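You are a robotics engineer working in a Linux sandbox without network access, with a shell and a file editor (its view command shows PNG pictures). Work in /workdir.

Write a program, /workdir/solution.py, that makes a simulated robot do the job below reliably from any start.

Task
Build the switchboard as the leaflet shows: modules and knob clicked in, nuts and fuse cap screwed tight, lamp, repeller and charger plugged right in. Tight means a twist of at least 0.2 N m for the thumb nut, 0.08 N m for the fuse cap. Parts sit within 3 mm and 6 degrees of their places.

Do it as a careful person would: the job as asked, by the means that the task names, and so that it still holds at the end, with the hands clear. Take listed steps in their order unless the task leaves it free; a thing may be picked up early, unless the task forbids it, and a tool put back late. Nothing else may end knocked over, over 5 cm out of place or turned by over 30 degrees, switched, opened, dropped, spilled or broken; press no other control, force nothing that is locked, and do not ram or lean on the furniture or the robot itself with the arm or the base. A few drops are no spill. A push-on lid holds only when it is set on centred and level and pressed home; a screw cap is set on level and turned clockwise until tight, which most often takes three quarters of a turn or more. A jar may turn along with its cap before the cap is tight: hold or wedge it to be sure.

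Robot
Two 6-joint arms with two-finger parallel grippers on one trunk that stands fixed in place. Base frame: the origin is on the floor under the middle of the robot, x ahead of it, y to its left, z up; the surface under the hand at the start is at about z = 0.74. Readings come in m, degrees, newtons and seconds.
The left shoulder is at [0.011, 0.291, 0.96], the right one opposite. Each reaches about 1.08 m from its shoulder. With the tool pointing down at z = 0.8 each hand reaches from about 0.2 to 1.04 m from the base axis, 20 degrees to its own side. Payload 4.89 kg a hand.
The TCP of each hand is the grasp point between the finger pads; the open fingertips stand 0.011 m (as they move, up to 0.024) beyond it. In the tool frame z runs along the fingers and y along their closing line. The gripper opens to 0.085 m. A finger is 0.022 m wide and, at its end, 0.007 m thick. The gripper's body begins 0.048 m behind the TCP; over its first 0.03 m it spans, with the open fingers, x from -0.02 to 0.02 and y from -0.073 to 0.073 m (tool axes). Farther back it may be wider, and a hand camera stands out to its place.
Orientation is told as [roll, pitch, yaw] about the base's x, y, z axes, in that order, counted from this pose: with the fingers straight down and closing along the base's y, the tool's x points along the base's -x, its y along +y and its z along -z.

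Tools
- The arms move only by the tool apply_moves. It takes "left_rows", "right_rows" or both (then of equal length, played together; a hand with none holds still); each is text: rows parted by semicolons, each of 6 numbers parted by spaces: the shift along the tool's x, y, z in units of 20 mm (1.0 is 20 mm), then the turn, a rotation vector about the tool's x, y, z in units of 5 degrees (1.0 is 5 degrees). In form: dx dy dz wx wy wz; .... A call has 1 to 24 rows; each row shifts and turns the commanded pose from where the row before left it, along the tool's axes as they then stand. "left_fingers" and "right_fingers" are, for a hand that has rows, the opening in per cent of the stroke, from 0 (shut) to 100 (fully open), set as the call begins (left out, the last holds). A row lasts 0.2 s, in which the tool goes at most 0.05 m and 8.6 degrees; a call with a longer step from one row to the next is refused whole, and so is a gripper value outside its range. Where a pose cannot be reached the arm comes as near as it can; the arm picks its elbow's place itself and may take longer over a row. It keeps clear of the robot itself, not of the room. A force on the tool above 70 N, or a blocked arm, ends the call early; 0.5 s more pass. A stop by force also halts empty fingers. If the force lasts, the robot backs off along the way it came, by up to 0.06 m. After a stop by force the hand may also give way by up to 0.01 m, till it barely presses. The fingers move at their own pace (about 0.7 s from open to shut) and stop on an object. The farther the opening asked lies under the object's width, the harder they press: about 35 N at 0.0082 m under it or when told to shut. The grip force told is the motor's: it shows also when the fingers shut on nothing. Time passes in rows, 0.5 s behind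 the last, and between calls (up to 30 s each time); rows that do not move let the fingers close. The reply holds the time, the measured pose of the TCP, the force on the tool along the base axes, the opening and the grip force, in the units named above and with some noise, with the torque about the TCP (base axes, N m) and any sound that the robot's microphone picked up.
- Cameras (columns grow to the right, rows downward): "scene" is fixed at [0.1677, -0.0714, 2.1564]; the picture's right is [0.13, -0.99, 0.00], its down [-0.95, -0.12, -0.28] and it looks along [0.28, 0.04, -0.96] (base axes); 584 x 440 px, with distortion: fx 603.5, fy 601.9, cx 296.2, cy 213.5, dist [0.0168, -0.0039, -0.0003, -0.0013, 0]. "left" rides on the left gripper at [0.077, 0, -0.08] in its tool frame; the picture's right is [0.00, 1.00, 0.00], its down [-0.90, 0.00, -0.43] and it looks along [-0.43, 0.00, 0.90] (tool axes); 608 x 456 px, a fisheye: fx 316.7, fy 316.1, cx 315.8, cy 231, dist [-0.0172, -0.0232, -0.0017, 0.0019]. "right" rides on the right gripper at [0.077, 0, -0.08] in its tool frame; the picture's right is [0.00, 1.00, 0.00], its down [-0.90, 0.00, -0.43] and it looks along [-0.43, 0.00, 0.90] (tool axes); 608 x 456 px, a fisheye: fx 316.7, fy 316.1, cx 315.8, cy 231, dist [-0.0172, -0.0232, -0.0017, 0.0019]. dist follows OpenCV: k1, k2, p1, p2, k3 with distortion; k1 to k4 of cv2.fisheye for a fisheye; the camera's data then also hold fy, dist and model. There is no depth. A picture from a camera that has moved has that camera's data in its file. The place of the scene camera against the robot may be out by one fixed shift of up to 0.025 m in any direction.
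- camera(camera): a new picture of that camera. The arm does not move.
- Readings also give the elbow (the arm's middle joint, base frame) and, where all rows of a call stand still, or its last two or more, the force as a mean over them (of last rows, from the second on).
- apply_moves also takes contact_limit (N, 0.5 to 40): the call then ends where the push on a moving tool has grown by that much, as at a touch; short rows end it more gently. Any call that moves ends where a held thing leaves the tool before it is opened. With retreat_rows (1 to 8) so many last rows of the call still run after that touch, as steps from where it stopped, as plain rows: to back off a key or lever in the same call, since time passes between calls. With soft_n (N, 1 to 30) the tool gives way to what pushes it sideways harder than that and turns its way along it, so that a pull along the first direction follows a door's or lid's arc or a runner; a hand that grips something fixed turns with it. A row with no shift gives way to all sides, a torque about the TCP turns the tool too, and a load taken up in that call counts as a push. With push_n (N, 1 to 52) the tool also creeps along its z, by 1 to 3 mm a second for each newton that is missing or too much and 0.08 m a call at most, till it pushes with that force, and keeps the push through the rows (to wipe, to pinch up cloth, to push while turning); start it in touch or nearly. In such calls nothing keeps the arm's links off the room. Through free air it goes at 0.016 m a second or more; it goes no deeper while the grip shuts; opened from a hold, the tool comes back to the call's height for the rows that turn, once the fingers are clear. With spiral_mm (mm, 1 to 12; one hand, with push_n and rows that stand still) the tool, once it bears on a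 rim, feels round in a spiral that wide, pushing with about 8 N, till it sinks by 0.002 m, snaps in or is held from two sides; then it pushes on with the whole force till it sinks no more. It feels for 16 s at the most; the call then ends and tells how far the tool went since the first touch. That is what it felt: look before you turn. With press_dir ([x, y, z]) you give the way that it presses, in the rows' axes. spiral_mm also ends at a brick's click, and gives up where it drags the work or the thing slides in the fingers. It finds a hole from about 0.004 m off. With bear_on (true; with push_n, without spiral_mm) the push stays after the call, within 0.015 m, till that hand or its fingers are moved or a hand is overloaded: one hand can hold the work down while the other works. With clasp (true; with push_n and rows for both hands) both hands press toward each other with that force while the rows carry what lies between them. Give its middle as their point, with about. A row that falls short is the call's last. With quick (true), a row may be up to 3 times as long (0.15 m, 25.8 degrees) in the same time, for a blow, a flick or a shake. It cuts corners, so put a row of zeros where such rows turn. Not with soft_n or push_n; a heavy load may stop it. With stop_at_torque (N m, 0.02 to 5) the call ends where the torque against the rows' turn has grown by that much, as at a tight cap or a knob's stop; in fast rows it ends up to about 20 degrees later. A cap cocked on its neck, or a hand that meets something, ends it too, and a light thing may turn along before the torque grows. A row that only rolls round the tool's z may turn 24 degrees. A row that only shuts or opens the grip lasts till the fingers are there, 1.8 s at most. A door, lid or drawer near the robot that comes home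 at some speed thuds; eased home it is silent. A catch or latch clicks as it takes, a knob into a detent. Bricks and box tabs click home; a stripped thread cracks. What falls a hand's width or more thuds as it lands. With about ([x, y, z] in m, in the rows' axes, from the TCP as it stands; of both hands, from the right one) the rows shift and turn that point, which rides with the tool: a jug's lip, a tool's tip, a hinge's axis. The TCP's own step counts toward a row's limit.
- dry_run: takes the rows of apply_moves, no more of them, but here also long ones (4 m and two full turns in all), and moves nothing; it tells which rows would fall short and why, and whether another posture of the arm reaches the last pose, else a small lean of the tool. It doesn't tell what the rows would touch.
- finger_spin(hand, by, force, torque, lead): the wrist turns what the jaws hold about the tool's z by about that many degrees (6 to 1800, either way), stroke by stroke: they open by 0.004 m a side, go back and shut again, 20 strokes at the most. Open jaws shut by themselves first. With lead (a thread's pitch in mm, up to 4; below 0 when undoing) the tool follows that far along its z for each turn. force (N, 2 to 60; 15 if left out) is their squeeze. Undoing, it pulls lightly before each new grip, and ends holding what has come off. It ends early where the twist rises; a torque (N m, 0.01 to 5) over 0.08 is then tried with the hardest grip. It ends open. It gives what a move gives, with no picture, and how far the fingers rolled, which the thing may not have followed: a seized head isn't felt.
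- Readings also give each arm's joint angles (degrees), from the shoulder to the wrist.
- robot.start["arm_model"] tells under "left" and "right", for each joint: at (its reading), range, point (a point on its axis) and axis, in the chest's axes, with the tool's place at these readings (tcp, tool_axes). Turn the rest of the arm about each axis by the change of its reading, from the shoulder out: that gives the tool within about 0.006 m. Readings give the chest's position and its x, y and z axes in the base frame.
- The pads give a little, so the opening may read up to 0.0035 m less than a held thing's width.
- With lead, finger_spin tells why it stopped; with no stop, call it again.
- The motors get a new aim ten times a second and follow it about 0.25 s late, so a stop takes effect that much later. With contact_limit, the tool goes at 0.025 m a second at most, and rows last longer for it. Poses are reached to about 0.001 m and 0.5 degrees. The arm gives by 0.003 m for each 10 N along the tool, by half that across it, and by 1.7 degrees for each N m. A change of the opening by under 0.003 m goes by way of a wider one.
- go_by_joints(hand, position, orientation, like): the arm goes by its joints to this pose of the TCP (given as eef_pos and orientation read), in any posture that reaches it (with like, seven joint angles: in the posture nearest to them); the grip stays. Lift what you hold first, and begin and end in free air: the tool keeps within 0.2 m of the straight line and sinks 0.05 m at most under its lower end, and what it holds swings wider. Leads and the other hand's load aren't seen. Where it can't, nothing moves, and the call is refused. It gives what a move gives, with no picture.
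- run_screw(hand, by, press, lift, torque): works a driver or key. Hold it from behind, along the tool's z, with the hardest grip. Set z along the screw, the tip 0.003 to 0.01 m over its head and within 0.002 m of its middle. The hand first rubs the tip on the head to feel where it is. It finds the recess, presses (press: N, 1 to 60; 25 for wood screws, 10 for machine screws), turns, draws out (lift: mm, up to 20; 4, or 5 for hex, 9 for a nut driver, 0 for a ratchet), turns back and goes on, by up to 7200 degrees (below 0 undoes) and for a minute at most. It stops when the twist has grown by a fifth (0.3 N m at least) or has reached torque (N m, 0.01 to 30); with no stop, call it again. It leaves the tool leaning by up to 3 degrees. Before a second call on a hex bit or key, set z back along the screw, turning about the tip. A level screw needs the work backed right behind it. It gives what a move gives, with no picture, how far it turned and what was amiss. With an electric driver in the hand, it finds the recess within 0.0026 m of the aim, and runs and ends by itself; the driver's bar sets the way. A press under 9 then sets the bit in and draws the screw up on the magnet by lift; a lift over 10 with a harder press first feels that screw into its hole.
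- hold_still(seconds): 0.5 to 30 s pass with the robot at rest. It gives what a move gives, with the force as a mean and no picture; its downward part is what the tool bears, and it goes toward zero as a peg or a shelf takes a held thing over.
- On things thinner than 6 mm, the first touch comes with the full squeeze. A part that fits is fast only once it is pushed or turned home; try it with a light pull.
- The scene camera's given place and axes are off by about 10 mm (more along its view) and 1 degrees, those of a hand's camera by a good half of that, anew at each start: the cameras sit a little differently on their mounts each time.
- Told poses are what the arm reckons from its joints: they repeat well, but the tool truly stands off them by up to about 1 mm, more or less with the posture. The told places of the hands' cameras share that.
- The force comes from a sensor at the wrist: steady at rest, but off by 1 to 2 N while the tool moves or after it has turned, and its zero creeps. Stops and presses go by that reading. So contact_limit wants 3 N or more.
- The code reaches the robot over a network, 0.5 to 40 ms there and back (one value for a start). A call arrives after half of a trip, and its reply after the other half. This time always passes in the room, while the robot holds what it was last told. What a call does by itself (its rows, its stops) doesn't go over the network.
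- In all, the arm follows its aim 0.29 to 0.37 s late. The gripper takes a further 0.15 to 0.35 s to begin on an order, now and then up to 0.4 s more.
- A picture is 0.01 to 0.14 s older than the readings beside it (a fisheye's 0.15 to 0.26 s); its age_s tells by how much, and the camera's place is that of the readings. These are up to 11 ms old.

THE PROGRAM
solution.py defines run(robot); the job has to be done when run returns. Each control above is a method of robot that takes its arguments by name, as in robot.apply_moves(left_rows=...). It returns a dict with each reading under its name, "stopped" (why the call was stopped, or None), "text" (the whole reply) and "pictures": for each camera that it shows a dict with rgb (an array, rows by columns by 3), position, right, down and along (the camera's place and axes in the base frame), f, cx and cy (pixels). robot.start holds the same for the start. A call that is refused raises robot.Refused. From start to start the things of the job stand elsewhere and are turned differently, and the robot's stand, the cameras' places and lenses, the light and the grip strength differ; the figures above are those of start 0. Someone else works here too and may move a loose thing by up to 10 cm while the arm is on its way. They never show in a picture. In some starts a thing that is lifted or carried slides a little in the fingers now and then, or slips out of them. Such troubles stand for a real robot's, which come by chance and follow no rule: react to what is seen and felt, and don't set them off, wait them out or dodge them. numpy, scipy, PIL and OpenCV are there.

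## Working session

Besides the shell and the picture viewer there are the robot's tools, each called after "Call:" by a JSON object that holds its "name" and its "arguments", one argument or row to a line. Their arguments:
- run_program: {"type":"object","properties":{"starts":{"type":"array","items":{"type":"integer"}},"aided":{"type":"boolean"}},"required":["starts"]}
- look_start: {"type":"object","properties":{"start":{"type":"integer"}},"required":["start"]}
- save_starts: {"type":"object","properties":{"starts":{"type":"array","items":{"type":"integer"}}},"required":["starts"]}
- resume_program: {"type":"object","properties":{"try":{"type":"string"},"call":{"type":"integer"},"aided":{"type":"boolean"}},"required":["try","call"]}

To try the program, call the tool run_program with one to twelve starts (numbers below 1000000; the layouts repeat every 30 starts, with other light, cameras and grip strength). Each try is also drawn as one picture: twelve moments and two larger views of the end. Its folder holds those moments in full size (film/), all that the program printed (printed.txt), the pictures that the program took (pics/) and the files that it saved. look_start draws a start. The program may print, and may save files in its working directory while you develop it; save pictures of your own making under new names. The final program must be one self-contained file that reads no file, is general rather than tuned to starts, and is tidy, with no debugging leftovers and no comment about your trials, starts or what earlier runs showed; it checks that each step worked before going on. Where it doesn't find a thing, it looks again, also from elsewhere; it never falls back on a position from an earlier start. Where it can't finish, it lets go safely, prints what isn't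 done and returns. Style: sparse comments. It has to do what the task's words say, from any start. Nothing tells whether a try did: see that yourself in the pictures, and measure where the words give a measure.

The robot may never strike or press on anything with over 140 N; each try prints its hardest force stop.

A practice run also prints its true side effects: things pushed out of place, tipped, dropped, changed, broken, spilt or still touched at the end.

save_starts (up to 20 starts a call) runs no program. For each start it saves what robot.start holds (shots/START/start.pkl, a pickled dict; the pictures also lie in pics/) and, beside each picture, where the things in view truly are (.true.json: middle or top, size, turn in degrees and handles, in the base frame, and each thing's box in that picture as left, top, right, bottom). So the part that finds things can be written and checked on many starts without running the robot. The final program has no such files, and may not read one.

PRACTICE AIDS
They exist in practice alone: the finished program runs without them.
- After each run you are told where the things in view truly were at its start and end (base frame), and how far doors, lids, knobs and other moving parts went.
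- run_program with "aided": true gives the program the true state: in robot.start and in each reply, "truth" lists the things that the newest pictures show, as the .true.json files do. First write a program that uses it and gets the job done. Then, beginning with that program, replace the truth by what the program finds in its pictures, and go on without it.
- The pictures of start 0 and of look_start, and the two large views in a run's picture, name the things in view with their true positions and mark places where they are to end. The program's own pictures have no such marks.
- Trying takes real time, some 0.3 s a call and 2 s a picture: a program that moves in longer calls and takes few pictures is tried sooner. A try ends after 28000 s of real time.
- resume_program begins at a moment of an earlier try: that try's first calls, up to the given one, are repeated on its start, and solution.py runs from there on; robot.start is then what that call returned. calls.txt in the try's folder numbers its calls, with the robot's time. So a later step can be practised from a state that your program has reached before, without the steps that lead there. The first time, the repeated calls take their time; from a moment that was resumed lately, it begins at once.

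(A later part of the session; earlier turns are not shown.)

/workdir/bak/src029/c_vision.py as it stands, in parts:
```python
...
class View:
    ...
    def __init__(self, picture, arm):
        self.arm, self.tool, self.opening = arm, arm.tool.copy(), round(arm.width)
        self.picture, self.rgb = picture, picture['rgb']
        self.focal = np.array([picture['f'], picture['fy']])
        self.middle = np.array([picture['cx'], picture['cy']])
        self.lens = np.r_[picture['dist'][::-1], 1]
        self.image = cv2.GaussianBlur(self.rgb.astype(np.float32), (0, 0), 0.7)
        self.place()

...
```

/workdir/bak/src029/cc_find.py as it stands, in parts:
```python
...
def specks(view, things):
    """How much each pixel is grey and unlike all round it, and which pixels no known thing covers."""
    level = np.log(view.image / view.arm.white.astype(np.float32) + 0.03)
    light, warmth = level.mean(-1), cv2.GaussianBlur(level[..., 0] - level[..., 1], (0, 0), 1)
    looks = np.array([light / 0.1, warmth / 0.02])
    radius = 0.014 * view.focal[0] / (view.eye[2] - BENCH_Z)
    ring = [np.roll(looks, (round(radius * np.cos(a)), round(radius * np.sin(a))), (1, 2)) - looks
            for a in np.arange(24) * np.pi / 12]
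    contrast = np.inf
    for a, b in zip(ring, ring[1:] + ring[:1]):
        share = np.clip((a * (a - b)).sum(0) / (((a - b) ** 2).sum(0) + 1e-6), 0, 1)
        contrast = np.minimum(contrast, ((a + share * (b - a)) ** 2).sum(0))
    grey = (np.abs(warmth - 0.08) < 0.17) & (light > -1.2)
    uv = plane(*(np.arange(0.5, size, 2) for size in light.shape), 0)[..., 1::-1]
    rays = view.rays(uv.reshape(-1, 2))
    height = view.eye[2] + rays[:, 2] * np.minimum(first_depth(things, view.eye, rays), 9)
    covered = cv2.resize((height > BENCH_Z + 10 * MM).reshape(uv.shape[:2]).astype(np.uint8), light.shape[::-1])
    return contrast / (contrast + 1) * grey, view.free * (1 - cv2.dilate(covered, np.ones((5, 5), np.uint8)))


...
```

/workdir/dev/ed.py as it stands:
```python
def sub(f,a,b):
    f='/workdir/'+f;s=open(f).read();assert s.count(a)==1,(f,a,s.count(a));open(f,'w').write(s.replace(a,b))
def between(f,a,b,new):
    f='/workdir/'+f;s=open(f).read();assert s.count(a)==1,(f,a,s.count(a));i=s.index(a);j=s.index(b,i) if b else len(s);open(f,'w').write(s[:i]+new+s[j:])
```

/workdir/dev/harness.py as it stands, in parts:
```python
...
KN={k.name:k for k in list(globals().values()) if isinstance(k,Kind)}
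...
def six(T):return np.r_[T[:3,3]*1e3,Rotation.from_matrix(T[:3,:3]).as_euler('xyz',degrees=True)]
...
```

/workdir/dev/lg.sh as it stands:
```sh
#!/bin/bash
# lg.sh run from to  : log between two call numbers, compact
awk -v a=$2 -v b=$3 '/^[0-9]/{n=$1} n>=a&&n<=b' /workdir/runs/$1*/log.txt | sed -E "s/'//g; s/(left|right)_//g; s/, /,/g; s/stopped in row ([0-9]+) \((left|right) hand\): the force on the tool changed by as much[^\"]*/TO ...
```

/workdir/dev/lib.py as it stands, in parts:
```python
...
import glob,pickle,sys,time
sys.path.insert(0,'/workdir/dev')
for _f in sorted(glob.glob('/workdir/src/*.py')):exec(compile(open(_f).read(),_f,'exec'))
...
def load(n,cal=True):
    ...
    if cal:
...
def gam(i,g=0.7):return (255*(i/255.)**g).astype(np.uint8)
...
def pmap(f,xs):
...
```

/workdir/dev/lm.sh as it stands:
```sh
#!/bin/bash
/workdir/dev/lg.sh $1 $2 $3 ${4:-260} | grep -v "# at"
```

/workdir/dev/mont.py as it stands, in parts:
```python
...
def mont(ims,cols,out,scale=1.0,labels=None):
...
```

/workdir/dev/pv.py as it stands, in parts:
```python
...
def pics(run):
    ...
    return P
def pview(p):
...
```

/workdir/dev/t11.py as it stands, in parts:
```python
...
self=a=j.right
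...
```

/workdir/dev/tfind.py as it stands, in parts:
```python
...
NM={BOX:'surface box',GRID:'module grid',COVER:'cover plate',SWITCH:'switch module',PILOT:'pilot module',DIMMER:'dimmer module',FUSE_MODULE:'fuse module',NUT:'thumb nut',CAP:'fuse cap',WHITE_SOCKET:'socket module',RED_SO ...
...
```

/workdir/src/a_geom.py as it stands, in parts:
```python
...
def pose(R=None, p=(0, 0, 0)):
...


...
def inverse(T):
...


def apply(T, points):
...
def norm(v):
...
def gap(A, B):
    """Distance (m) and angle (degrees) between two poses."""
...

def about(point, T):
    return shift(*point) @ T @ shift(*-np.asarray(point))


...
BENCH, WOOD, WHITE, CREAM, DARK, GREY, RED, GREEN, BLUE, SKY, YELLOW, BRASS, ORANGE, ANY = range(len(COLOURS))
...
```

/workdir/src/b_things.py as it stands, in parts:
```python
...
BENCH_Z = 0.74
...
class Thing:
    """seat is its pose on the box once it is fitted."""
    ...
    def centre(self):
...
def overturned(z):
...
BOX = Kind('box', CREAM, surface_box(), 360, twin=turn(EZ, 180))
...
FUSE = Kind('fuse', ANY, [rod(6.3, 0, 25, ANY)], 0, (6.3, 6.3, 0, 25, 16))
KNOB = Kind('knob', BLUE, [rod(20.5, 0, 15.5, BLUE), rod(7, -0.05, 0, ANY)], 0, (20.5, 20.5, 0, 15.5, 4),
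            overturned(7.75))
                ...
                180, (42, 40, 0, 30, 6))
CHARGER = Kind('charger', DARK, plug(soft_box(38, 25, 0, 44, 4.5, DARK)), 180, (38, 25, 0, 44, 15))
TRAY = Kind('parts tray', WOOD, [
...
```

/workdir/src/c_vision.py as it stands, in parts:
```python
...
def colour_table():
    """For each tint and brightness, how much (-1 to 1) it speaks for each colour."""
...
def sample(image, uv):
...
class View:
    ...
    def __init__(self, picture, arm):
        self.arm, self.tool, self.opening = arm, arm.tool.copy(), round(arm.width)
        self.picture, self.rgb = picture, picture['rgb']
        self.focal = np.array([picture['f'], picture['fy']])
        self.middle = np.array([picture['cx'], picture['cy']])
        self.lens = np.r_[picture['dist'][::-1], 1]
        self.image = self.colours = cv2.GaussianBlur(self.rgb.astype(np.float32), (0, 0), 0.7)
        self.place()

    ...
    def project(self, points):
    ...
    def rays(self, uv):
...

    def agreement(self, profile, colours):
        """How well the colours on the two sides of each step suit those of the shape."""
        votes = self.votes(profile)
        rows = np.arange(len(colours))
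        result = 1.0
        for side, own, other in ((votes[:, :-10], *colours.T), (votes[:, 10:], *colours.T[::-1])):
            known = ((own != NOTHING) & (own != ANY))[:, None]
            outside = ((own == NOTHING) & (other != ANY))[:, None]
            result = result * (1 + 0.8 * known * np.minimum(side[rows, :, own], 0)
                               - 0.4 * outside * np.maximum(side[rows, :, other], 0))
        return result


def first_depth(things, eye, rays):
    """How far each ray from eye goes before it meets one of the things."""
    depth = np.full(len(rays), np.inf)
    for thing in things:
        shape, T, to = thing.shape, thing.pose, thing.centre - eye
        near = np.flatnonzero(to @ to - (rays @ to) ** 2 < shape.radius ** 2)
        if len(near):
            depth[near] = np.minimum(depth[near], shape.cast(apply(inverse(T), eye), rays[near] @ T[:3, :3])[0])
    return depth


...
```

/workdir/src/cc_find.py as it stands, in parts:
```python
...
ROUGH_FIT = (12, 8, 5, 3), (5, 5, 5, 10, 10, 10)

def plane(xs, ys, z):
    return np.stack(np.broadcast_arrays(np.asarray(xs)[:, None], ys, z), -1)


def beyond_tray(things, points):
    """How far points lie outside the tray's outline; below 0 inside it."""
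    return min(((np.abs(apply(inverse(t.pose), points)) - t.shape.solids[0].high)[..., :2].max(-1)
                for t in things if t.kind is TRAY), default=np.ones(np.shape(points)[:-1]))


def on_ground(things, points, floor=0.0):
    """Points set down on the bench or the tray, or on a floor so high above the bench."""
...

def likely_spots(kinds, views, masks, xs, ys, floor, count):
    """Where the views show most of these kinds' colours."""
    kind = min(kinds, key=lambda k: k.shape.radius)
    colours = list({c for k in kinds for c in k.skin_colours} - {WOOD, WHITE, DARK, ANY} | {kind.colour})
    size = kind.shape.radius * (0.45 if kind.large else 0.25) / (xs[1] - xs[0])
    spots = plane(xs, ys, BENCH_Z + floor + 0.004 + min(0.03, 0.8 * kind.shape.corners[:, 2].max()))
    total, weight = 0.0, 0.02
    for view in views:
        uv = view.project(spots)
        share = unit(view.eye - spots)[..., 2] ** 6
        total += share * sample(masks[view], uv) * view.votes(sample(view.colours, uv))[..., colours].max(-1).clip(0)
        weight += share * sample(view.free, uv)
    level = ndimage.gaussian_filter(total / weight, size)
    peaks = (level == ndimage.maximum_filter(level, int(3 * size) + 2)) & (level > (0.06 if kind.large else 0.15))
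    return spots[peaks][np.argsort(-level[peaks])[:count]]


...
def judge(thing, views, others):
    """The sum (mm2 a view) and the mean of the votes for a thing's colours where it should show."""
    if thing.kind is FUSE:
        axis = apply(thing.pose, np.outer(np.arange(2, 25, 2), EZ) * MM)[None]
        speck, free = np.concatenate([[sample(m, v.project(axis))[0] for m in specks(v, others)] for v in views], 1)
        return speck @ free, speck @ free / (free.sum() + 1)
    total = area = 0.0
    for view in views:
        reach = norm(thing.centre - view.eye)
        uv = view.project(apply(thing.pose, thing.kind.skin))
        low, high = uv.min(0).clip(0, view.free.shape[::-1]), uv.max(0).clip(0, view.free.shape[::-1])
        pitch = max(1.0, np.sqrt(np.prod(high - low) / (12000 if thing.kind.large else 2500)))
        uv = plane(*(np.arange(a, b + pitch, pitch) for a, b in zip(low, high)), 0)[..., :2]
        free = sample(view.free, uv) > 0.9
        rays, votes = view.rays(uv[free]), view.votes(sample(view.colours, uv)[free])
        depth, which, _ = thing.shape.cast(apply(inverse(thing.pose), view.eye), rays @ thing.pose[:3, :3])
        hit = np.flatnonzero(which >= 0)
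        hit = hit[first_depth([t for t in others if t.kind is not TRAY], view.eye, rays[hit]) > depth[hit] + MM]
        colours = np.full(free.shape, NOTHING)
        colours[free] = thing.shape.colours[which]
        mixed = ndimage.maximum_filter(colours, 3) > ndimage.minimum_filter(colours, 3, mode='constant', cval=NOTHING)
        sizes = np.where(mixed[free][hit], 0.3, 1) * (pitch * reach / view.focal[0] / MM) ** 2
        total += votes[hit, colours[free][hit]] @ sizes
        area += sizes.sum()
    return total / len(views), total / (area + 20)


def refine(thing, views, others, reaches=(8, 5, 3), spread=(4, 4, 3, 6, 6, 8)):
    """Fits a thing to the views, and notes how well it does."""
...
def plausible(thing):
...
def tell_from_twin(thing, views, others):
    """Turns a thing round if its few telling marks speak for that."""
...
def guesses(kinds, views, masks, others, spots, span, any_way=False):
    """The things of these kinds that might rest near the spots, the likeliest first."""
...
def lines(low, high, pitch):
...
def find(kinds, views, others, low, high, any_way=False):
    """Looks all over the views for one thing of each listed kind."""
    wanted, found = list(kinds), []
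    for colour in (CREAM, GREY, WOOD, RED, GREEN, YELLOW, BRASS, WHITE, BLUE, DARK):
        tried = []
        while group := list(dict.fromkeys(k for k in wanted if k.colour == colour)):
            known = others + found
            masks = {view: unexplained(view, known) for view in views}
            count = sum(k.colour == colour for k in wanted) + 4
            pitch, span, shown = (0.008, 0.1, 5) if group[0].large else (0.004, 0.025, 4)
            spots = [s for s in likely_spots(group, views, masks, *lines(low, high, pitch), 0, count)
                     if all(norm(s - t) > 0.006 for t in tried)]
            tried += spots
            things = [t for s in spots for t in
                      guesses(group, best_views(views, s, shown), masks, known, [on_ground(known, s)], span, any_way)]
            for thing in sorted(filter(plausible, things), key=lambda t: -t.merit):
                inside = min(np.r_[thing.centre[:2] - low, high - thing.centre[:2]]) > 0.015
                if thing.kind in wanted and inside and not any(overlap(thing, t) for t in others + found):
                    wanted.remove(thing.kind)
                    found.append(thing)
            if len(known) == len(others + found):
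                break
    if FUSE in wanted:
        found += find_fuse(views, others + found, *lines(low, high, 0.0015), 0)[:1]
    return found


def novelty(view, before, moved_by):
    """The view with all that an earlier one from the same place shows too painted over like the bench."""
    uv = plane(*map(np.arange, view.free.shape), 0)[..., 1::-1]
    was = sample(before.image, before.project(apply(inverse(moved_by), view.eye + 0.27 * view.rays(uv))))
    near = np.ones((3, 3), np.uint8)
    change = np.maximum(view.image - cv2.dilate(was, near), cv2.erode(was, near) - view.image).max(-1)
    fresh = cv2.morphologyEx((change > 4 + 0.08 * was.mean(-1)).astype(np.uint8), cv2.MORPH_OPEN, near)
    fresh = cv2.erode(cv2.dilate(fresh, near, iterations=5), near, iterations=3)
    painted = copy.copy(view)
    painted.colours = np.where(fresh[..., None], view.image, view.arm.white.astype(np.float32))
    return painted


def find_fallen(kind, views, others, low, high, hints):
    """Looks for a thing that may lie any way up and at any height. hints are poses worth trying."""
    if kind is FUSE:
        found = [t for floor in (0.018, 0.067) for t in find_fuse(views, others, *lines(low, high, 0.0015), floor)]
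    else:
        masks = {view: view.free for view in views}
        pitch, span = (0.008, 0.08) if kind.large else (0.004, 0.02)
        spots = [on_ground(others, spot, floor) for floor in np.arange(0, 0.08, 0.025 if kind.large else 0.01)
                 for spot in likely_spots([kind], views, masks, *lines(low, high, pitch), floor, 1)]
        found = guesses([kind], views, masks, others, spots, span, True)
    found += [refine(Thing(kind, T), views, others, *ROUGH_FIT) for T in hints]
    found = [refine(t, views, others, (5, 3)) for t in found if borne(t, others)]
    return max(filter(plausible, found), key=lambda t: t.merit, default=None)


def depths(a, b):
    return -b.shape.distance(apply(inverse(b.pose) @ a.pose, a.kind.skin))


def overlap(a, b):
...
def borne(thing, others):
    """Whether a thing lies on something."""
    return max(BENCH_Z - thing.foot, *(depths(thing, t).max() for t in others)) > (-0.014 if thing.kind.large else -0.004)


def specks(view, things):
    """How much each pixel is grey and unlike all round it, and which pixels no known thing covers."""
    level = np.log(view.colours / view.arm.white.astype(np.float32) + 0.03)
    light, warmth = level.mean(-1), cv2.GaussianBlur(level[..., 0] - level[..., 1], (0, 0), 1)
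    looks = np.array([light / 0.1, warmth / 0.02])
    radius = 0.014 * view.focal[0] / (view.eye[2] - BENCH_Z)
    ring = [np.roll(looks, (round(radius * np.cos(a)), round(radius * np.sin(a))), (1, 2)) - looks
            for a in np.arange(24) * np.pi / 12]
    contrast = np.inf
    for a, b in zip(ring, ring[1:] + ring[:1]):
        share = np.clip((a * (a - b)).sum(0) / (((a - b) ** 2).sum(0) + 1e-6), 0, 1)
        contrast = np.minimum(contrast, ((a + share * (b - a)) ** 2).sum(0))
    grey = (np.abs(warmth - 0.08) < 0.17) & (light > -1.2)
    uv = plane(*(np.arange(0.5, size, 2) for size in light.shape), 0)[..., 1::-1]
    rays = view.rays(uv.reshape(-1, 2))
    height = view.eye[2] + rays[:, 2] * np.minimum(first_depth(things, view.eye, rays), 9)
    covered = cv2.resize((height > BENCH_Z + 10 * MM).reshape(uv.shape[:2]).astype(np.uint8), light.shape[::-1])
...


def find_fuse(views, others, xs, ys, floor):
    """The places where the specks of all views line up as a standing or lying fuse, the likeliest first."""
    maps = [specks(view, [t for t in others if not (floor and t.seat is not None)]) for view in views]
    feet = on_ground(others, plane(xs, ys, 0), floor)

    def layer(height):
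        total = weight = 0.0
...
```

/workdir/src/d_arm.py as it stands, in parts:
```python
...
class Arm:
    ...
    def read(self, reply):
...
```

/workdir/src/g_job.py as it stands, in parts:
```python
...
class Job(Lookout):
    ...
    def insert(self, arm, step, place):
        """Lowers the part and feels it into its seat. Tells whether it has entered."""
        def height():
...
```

```bash
cd /workdir && dev/lm.sh 031_start49 113 130 200 | grep -v soft_n | cut -c1-150; python dev/pv.py 031_start49 3 39 40 41 42 45 46
```

```text
113 t236 r {rows: 4} p[ 737.5 -244.6 823.8] o[-0.3,0.1,-0.1] F[-0.1,-0.1,-1.1] M[0.05,-0.01,-0.03] w46.8 g35.1 
114 t239 r {rows: 16} p[619.4 -70.9 875.9] o[-0.2,0.1,-45.3] F[-3.0,-2.3,-2.7] M[0.32,-0.42,-0.02] w0.0 g25.2 [stopped in row 13 (right hand): the hel
# EVENT TROUBLE the red socket slipped out
115 t241 r {fingers: 7.03,rows: 3} p[620.5 -72.9 876. ] o[-0.2,0.1,-45.1] F[-2.9,-2.3,-3.0] M[0.34,-0.39,-0.04] w6.0 g0.0 
117 t244 r {rows: 7} p[620.2 -72.8 931.7] o[-0.2,0.1,-45.1] F[0.3,-0.8,0.0] M[0.11,0.05,0.02] w6.0 g0.0 
# STEP 2 red socket
118 t249 r {fingers: 100.0,rows: 20} p[602.7 -16.2 936.8] o[0.1,-4.1,84.5] F[7.1,6.2,7.1] M[-0.98,0.98,0.14] w85.2 g0.1 
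119 pic 39
120 t253 r {fingers: 100.0,rows: 16} p[555.8 40.1 937.9] o[0.5,-4.6,-5.2] F[2.6,2.0,2.3] M[-0.31,0.38,-0.02] w85.2 g0.1 
121 pic 40
# fit sight_box [39,40] -0.1 -0.4 0.1 0.0 -0.0 0.1 s0.72
# EVENT on box [39,40] None
122 t258 r {fingers: 100.0,rows: 15} p[ 605.1 -131. 918.1] o[-0.2,-4.7,76.8] F[6.9,6.5,6.1] M[-1.01,0.98,0.1] w85.2 g0.1 
123 pic 41
124 t262 r {fingers: 100.0,rows: 16} p[558.8 -57.5 917.4] o[-0.1,-4.3,-12.8] F[2.3,1.4,2.1] M[-0.2,0.33,-0.01] w85.2 g0.0 
125 pic 42
# EVENT review 619.4 -70.9 875.9 -> 21 things
126 t266 r {fingers: 100.0,rows: 14} p[ 705.9 -298. 917.9] o[-0.1,-4.6,59.3] F[6.1,5.5,5.9] M[-0.88,0.88,0.07] w85.2 g0.0 
127 pic 43
128 t270 r {fingers: 100.0,rows: 16} p[ 685.4 -213.2 917.8] o[-0.1,-4.5,-30.5] F[1.2,0.4,1.0] M[-0.05,0.17,-0.01] w85.2 g0.1 
129 pic 44
# EVENT review 738.1 -244.7 748.3 -> 21 things
130 t275 r {fingers: 100.0,rows: 19} p[601.2 -26.7 917.8] o[0.2,-4.4,84.6] F[7.0,6.4,6.7] M[-0.98,0.96,0.12] w85.2 g0.1 
```

View /workdir/view/a.png

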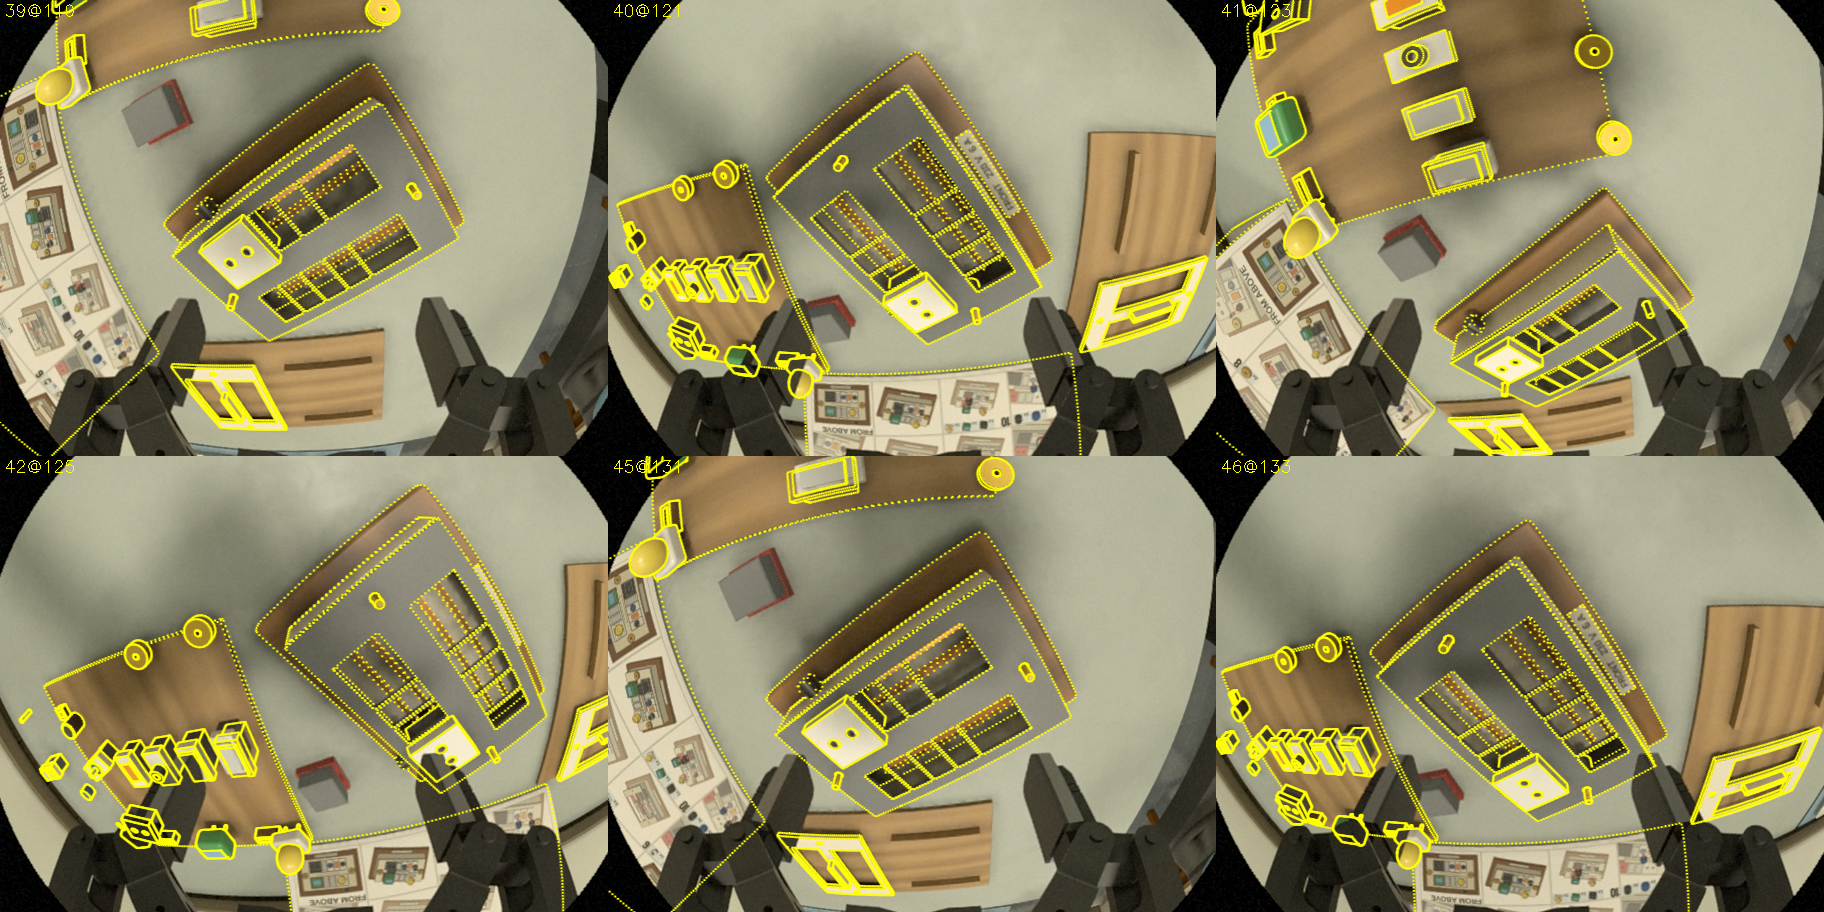

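```bash
cd /workdir && cat > dev/falls.py <<'E'
from pv import *
def cases(pat='03[0-9]'):
    out=[]
    for f in sorted(glob.glob(f'/workdir/runs/{pat}*/falls.pkl')):
        r=f.split('/')[-2];last=None
        for c in pickle.load(open(f,'rb')):
            if last and last['kind']==c['kind'] and last['before']==c['before']:continue
            c['run']=r;out.append(c);last=c
    return out
_P={}
def loadcase(c):
    if c['run'] not in _P:_P.clear();_P[c['run']]=pics(c['run'])
    P=_P[c['run']];V=[pview(P[i]) for i in c['views']];B=[pview(P[i]) for i in c['before']];th=[]
    for n,T,s in c['things']:t=Thing(KN[n],T);t.seat=s;th.append(t)
    case=[t for t in th if t.kind is BOX][0]
    return KN[c['kind']],[novelty(v,b,case.pose@inverse(c['then'])) for v,b in zip(V,B)],th,case,P
if __name__=='__main__':
    ims=[];lab=[]
    for c in cases():
        if f"{c['run'][9:]}:{c['n']}" in sys.argv[1:]:
            k,V,th,case,P=loadcase(c)
            for v in V:
                im=gam(v.rgb[...,::-1].copy());m=(v.fresh>.5 if hasattr(v,'fresh') else (v.colours==v.image).all(-1)).astype(np.uint8);im[(cv2.dilate(m,None)-m)>0]=(255,0,255);ims.append(im[60:380,110:520]);lab.append(f"{c['run'][9:]}:{c['n']} {k.name}")
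    mont(ims,4,'view/a.png',1.1,lab)
E
python dev/falls.py 16:701 3:860 56:652 5:763 3:682 57:341
```

```text
(no output)
```

View /workdir/view/a.png

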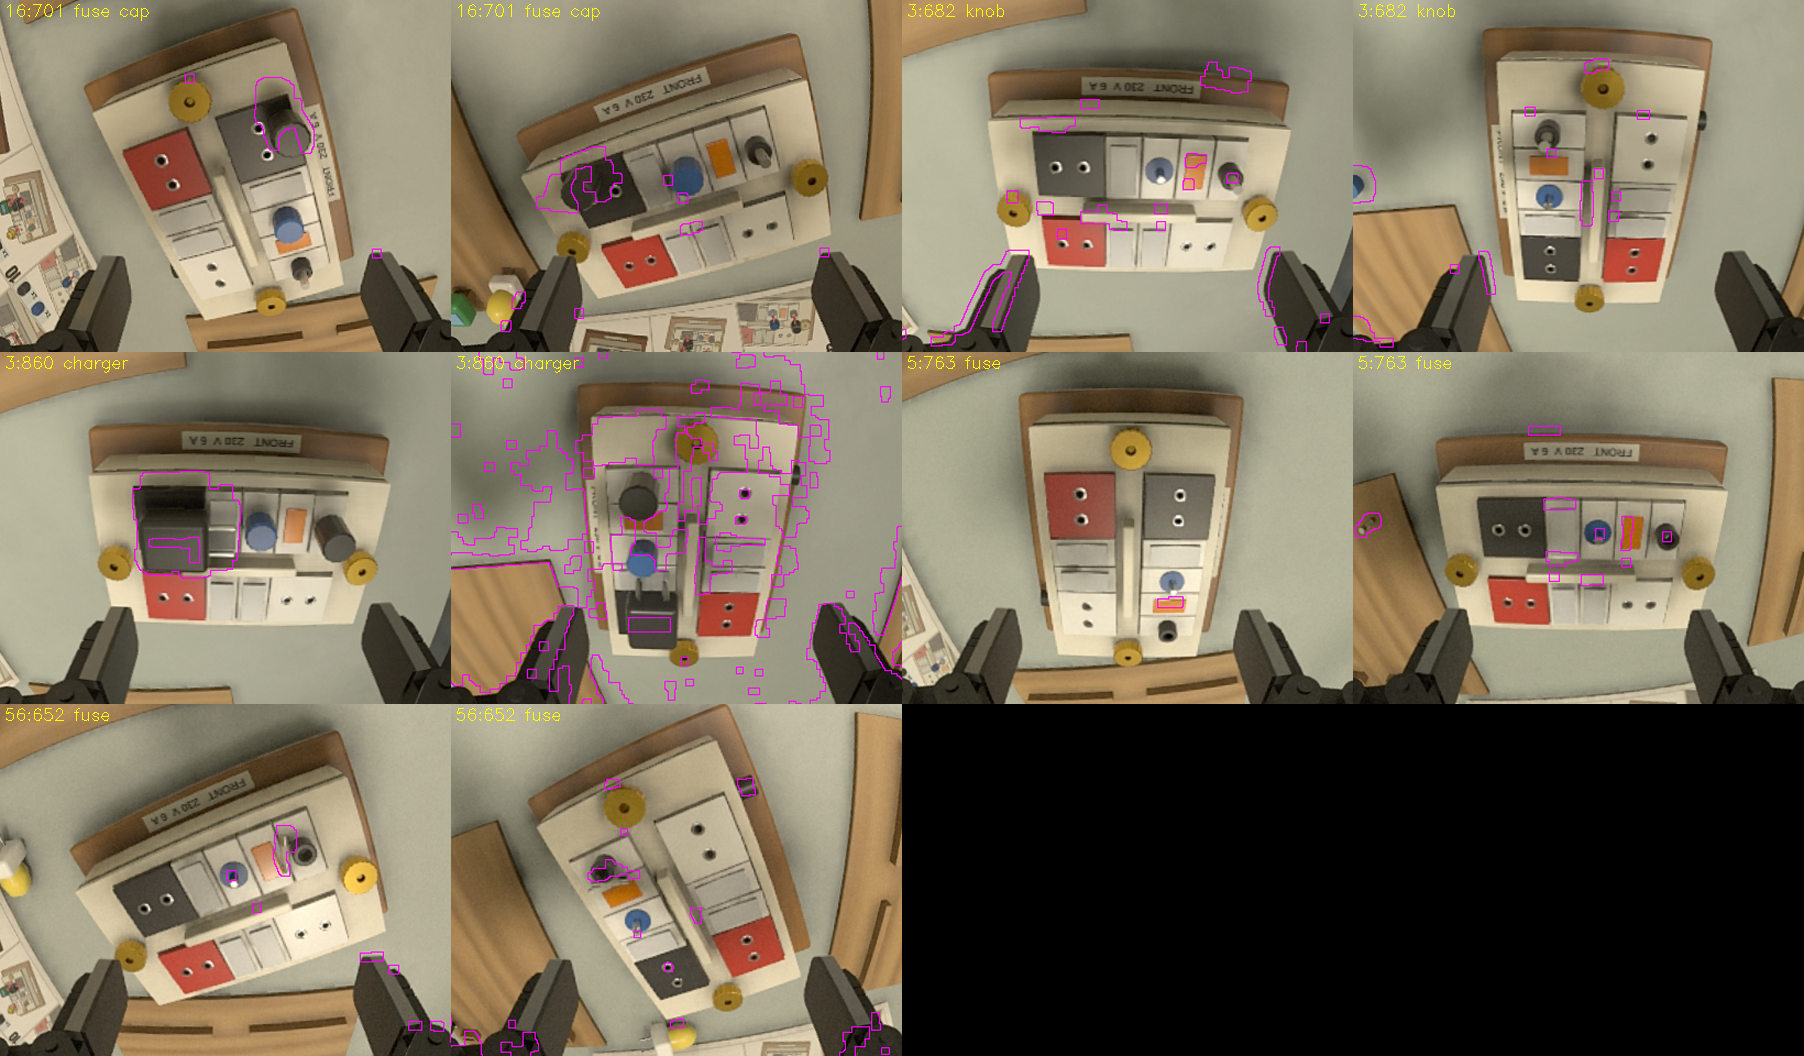

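```bash
cd /workdir && python - <<'E'
import sys
sys.path.insert(0,'/workdir/dev')
from ed import *
f='src/cc_find.py'
s=open(f).read()
s=s.replace("view.votes(sample(view.colours, uv))","view.votes_at(uv)").replace("view.votes(sample(view.colours, uv)[free])","view.votes_at(uv)[free]").replace("view.colours /","view.image /")
open(f,'w').write(s)
sub('src/c_vision.py',"self.image = self.colours = cv2","self.image = cv2")
sub('src/c_vision.py',"    def agreement(","    def votes_at(self, uv):\n        return self.votes(sample(self.image, uv))\n\n    def agreement(")
sub('src/c_vision.py',"def first_depth(",'''class Change(View):
    """A view that speaks against things where an earlier one from the same place shows the same."""

    def __init__(self, view, before, moved_by):
        vars(self).update(vars(view))
        uv = plane(*map(np.arange, view.free.shape), 0)[..., 1::-1]
        uv = before.project(apply(inverse(moved_by), view.eye + 0.27 * view.rays(uv)))
        free = view.free * sample(before.free, uv) > 0.9
        earlier = before.image * np.median(view.image[free] / (sample(before.image, uv)[free] + 0.1), 0)
        was = min((sample(earlier, uv + step) for step in itertools.product(range(-4, 5), repeat=2)),
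                  key=lambda image: np.abs(image - view.image)[free].mean())
        near = np.ones((3, 3), np.uint8)
        change = np.maximum(view.image - cv2.dilate(was, near), cv2.erode(was, near) - view.image).max(-1)
        fresh = cv2.morphologyEx((free & (change > 3 + 0.08 * was.mean(-1))).astype(np.uint8), cv2.MORPH_OPEN, near)
        self.fresh = cv2.erode(cv2.dilate(fresh, near, iterations=5), near, iterations=4).astype(np.float32)

    def votes_at(self, uv):
        votes, fresh = super().votes_at(uv), sample(self.fresh, uv)[..., None]
        votes[..., ANY] = 0.7
        return fresh * votes + (1 - fresh) * (0.4 * votes - 0.6)


def first_depth(''')
between(f,"def novelty(","def depths(",'''def find_fallen(kind, views, others, low, high, hints):
    """Looks for a thing that may lie any way up and at any height. hints are poses worth trying."""
    masks = {view: view.free for view in views}
    pitch, span = (0.008, 0.08) if kind.large else (0.002, 0.02)
    spots = [on_ground(others, spot, floor) for floor in np.arange(0, 0.085, 0.025 if kind.large else 0.01)
             for spot in likely_spots([kind], views, masks, *lines(low, high, pitch), floor, 2, True)]
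    found = guesses([kind], views, masks, others, spots, span, True)
    found += [refine(Thing(kind, T), views, others, *ROUGH_FIT) for T in hints]
    found = [refine(t, views, others, (5, 3)) for t in found]
    return max((t for t in found if plausible(t) and t.support > 0.5 and borne(t, others)),
               key=lambda t: t.merit * t.support, default=None)


''')
sub(f,'''    """Whether a thing lies on something."""
    return max(BENCH_Z - thing.foot, *(depths(thing, t).max() for t in others)) > (-0.014 if thing.kind.large else -0.004)''','''    """Whether a thing lies on something, and not deep in it."""
    depth = max(BENCH_Z - thing.foot, *(depths(thing, t).max() for t in others))
    return depth > (-0.025 if thing.kind.large else -0.004) and not any(overlap(thing, t) for t in others)''')
sub(f,"xs, ys, floor, count):","xs, ys, floor, count, any_way):")
sub(f,"- {WOOD, WHITE, DARK, ANY} | {kind.colour})","- {WOOD, ANY, *(() if any_way else (WHITE, DARK))}\n                   | {kind.colour})")
sub(f,"*lines(low, high, pitch), 0, count)","*lines(low, high, pitch), 0, count, any_way)")
sub(f,"    if thing.kind is FUSE:\n        axis","    if thing.kind is FUSE and not isinstance(views[0], Change):\n        axis")
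sub(f,"def find_fuse(views, others, xs, ys, floor):","def find_fuse(views, others, xs, ys):")
sub(f,"specks(view, [t for t in others if not (floor and t.seat is not None)])","specks(view, others)")
sub(f,"plane(xs, ys, 0), floor)","plane(xs, ys, 0))")
sub(f,"0.0015), 0)[:1]","0.0015))[:1]")
s=open(f).read()
i=s.index("def plane(xs");j=s.index("def beyond_tray")
blk=s[i:j];open(f,'w').write(s[:i]+s[j:])
sub('src/a_geom.py',"def about(point",blk+"def about(point")
sub('src/b_things.py',"180, (38, 25, 0, 44, 15))","180, (38, 25, 0, 44, 15), overturned(22))")
sub('src/f_look.py',"novelty(","Change(")
sub('dev/falls.py',"novelty(","Change(")
E
cat > dev/tfall.py <<'E'
from falls import *
from tfind import NM
NM[KNOB]='dimmer knob'
def one(c):
    k,V,th,case,P=loadcase(c);t0=time.time()
    t=find_fallen(k,V,th,case.centre[:2]-.2,case.centre[:2]+.2,c['hints'])
    if t:tell_from_twin(t,V,th)
    tr=[q for p in P[c['views'][0]:c['views'][0]+8] for q in p['truth'] or [] if q['name']==NM.get(k) and all(norm(q['centre']-o.centre)>.008 or NM.get(o.kind)!=q['name'] for o in th)]
    q=tr[0] if tr else None
    where=q and apply(inverse(case.pose),q['centre'])*1e3
    if t and q:
        d=norm(t.centre-q['centre'])*1e3;ok=d<(7 if k.large else 4) and abs(t.tilt-q['tilt'])<8
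        msg=f"{'ok' if ok else 'BAD'} d{d:.0f} tilt {t.tilt:.0f}/{q['tilt']}"
    elif t:msg='? %s was %s'%(six(inverse(case.pose)@t.pose).round(),c['found'] is not None and np.round(gap(t.pose,c['found']),3))
    else:msg='NONE'
    if not msg.startswith('ok'):print(f"{c['run'][9:]}:{c['n']}",k.name,msg,q and (where.round(),q['tilt']),t and 's%.2f l%.2f'%(t.support,t.likeness),'%.0fs'%(time.time()-t0))
    return msg.startswith('ok')
colour_table();C=[c for c in cases(os.environ.get('R','03[0-9]')) if not sys.argv[1:] or f"{c['run'][9:]}:{c['n']}" in sys.argv[1:]]
print(sum(pmap(one,C)),'ok of',len(C))
E
time python dev/tfall.py
```

```text
11:328 pilot light NONE (array([-141., -275.,   20.]), 87) None 1s
11:533 thumb nut BAD d3 tilt 9/0 (array([-130., -109.,   15.]), 0) s0.87 l0.78 3s
11:596 thumb nut NONE (array([-291., -110.,    7.]), 0) None 2s
11:836 charger ? [ -40. -135.   21.  106.   -0.  169.] was [0.   2.56] None s0.71 l0.88 5s
11:954 repeller ? [ 117. -112.   18.  -38.  -90. -137.] was [0.   0.07] None s0.81 l0.81 6s
11:1027 lamp ? [  2.  28.  93. 100.  -2. 176.] was [0.   0.05] None s0.77 l0.88 8s
16:545 thumb nut BAD d1 tilt 10/0 (array([90.,  0., 77.]), 0) s0.83 l0.84 4s
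16:701 fuse cap NONE (array([ 54., -48.,  82.]), 0) None 2s
3:682 knob NONE None None 1s
3:860 charger NONE None None 4s
4:608 thumb nut BAD d5 tilt 137/180 (array([ 26., -79.,  24.]), 180) s0.57 l0.72 4s
5:763 fuse BAD d6 tilt 3/0 (array([208., -11.,  19.]), 0) s0.70 l0.57 1s
5:818 knob ? [-12. -33.  72.  -2.  -7.   2.] was [0. 0.] None s0.78 l0.74 3s
5:926 charger ? [146. -52.   9.  93.   0.  16.] was [0.   1.18] None s0.79 l0.82 5s
5:983 repeller ? [ 199.   88.   39. -179.   -0.  109.] was [0.   0.09] None s0.85 l0.84 5s
5:1058 lamp ? [-22. 227.  16.  92.   0.  -0.] was [0.   0.15] None s0.68 l0.82 5s
56:255 switch BAD d10 tilt 4/0 (array([ -37., -228.,   26.]), 0) s0.81 l0.80 4s
56:652 fuse NONE (array([-48., -34.,  72.]), 90) None 1s
56:549 thumb nut BAD d2 tilt 30/0 (array([-90., -26.,  71.]), 0) s0.54 l0.83 3s
57:196 switch NONE (array([ -48., -153.,   11.]), 87) None 6s
57:494 pilot light NONE (array([ -52., -315.,    9.]), 87) None 1s
57:287 switch BAD d5 tilt 177/180 (array([-221.,  -46.,   18.]), 180) s0.84 l0.58 4s
57:605 dimmer NONE (array([ -16., -282.,   10.]), 87) None 2s
57:896 knob ? [-185. -153.    7.   -0.   -0.  -89.] was [  0. 122.] None s0.96 l0.65 3s
6:56 grid NONE (array([-179., -240.,   13.]), 5) None 1s
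57:1041 lamp ? [ -27.   27.   97. -178.  -77.   16.] was [0.   1.22] None s0.69 l0.84 7s
6:145 white socket BAD d9 tilt 60/79 (array([-47., 206.,  22.]), 79) s0.70 l0.60 4s
42 ok of 69
real	3m14.421s
user	6m15.089s
sys	0m0.787s
```

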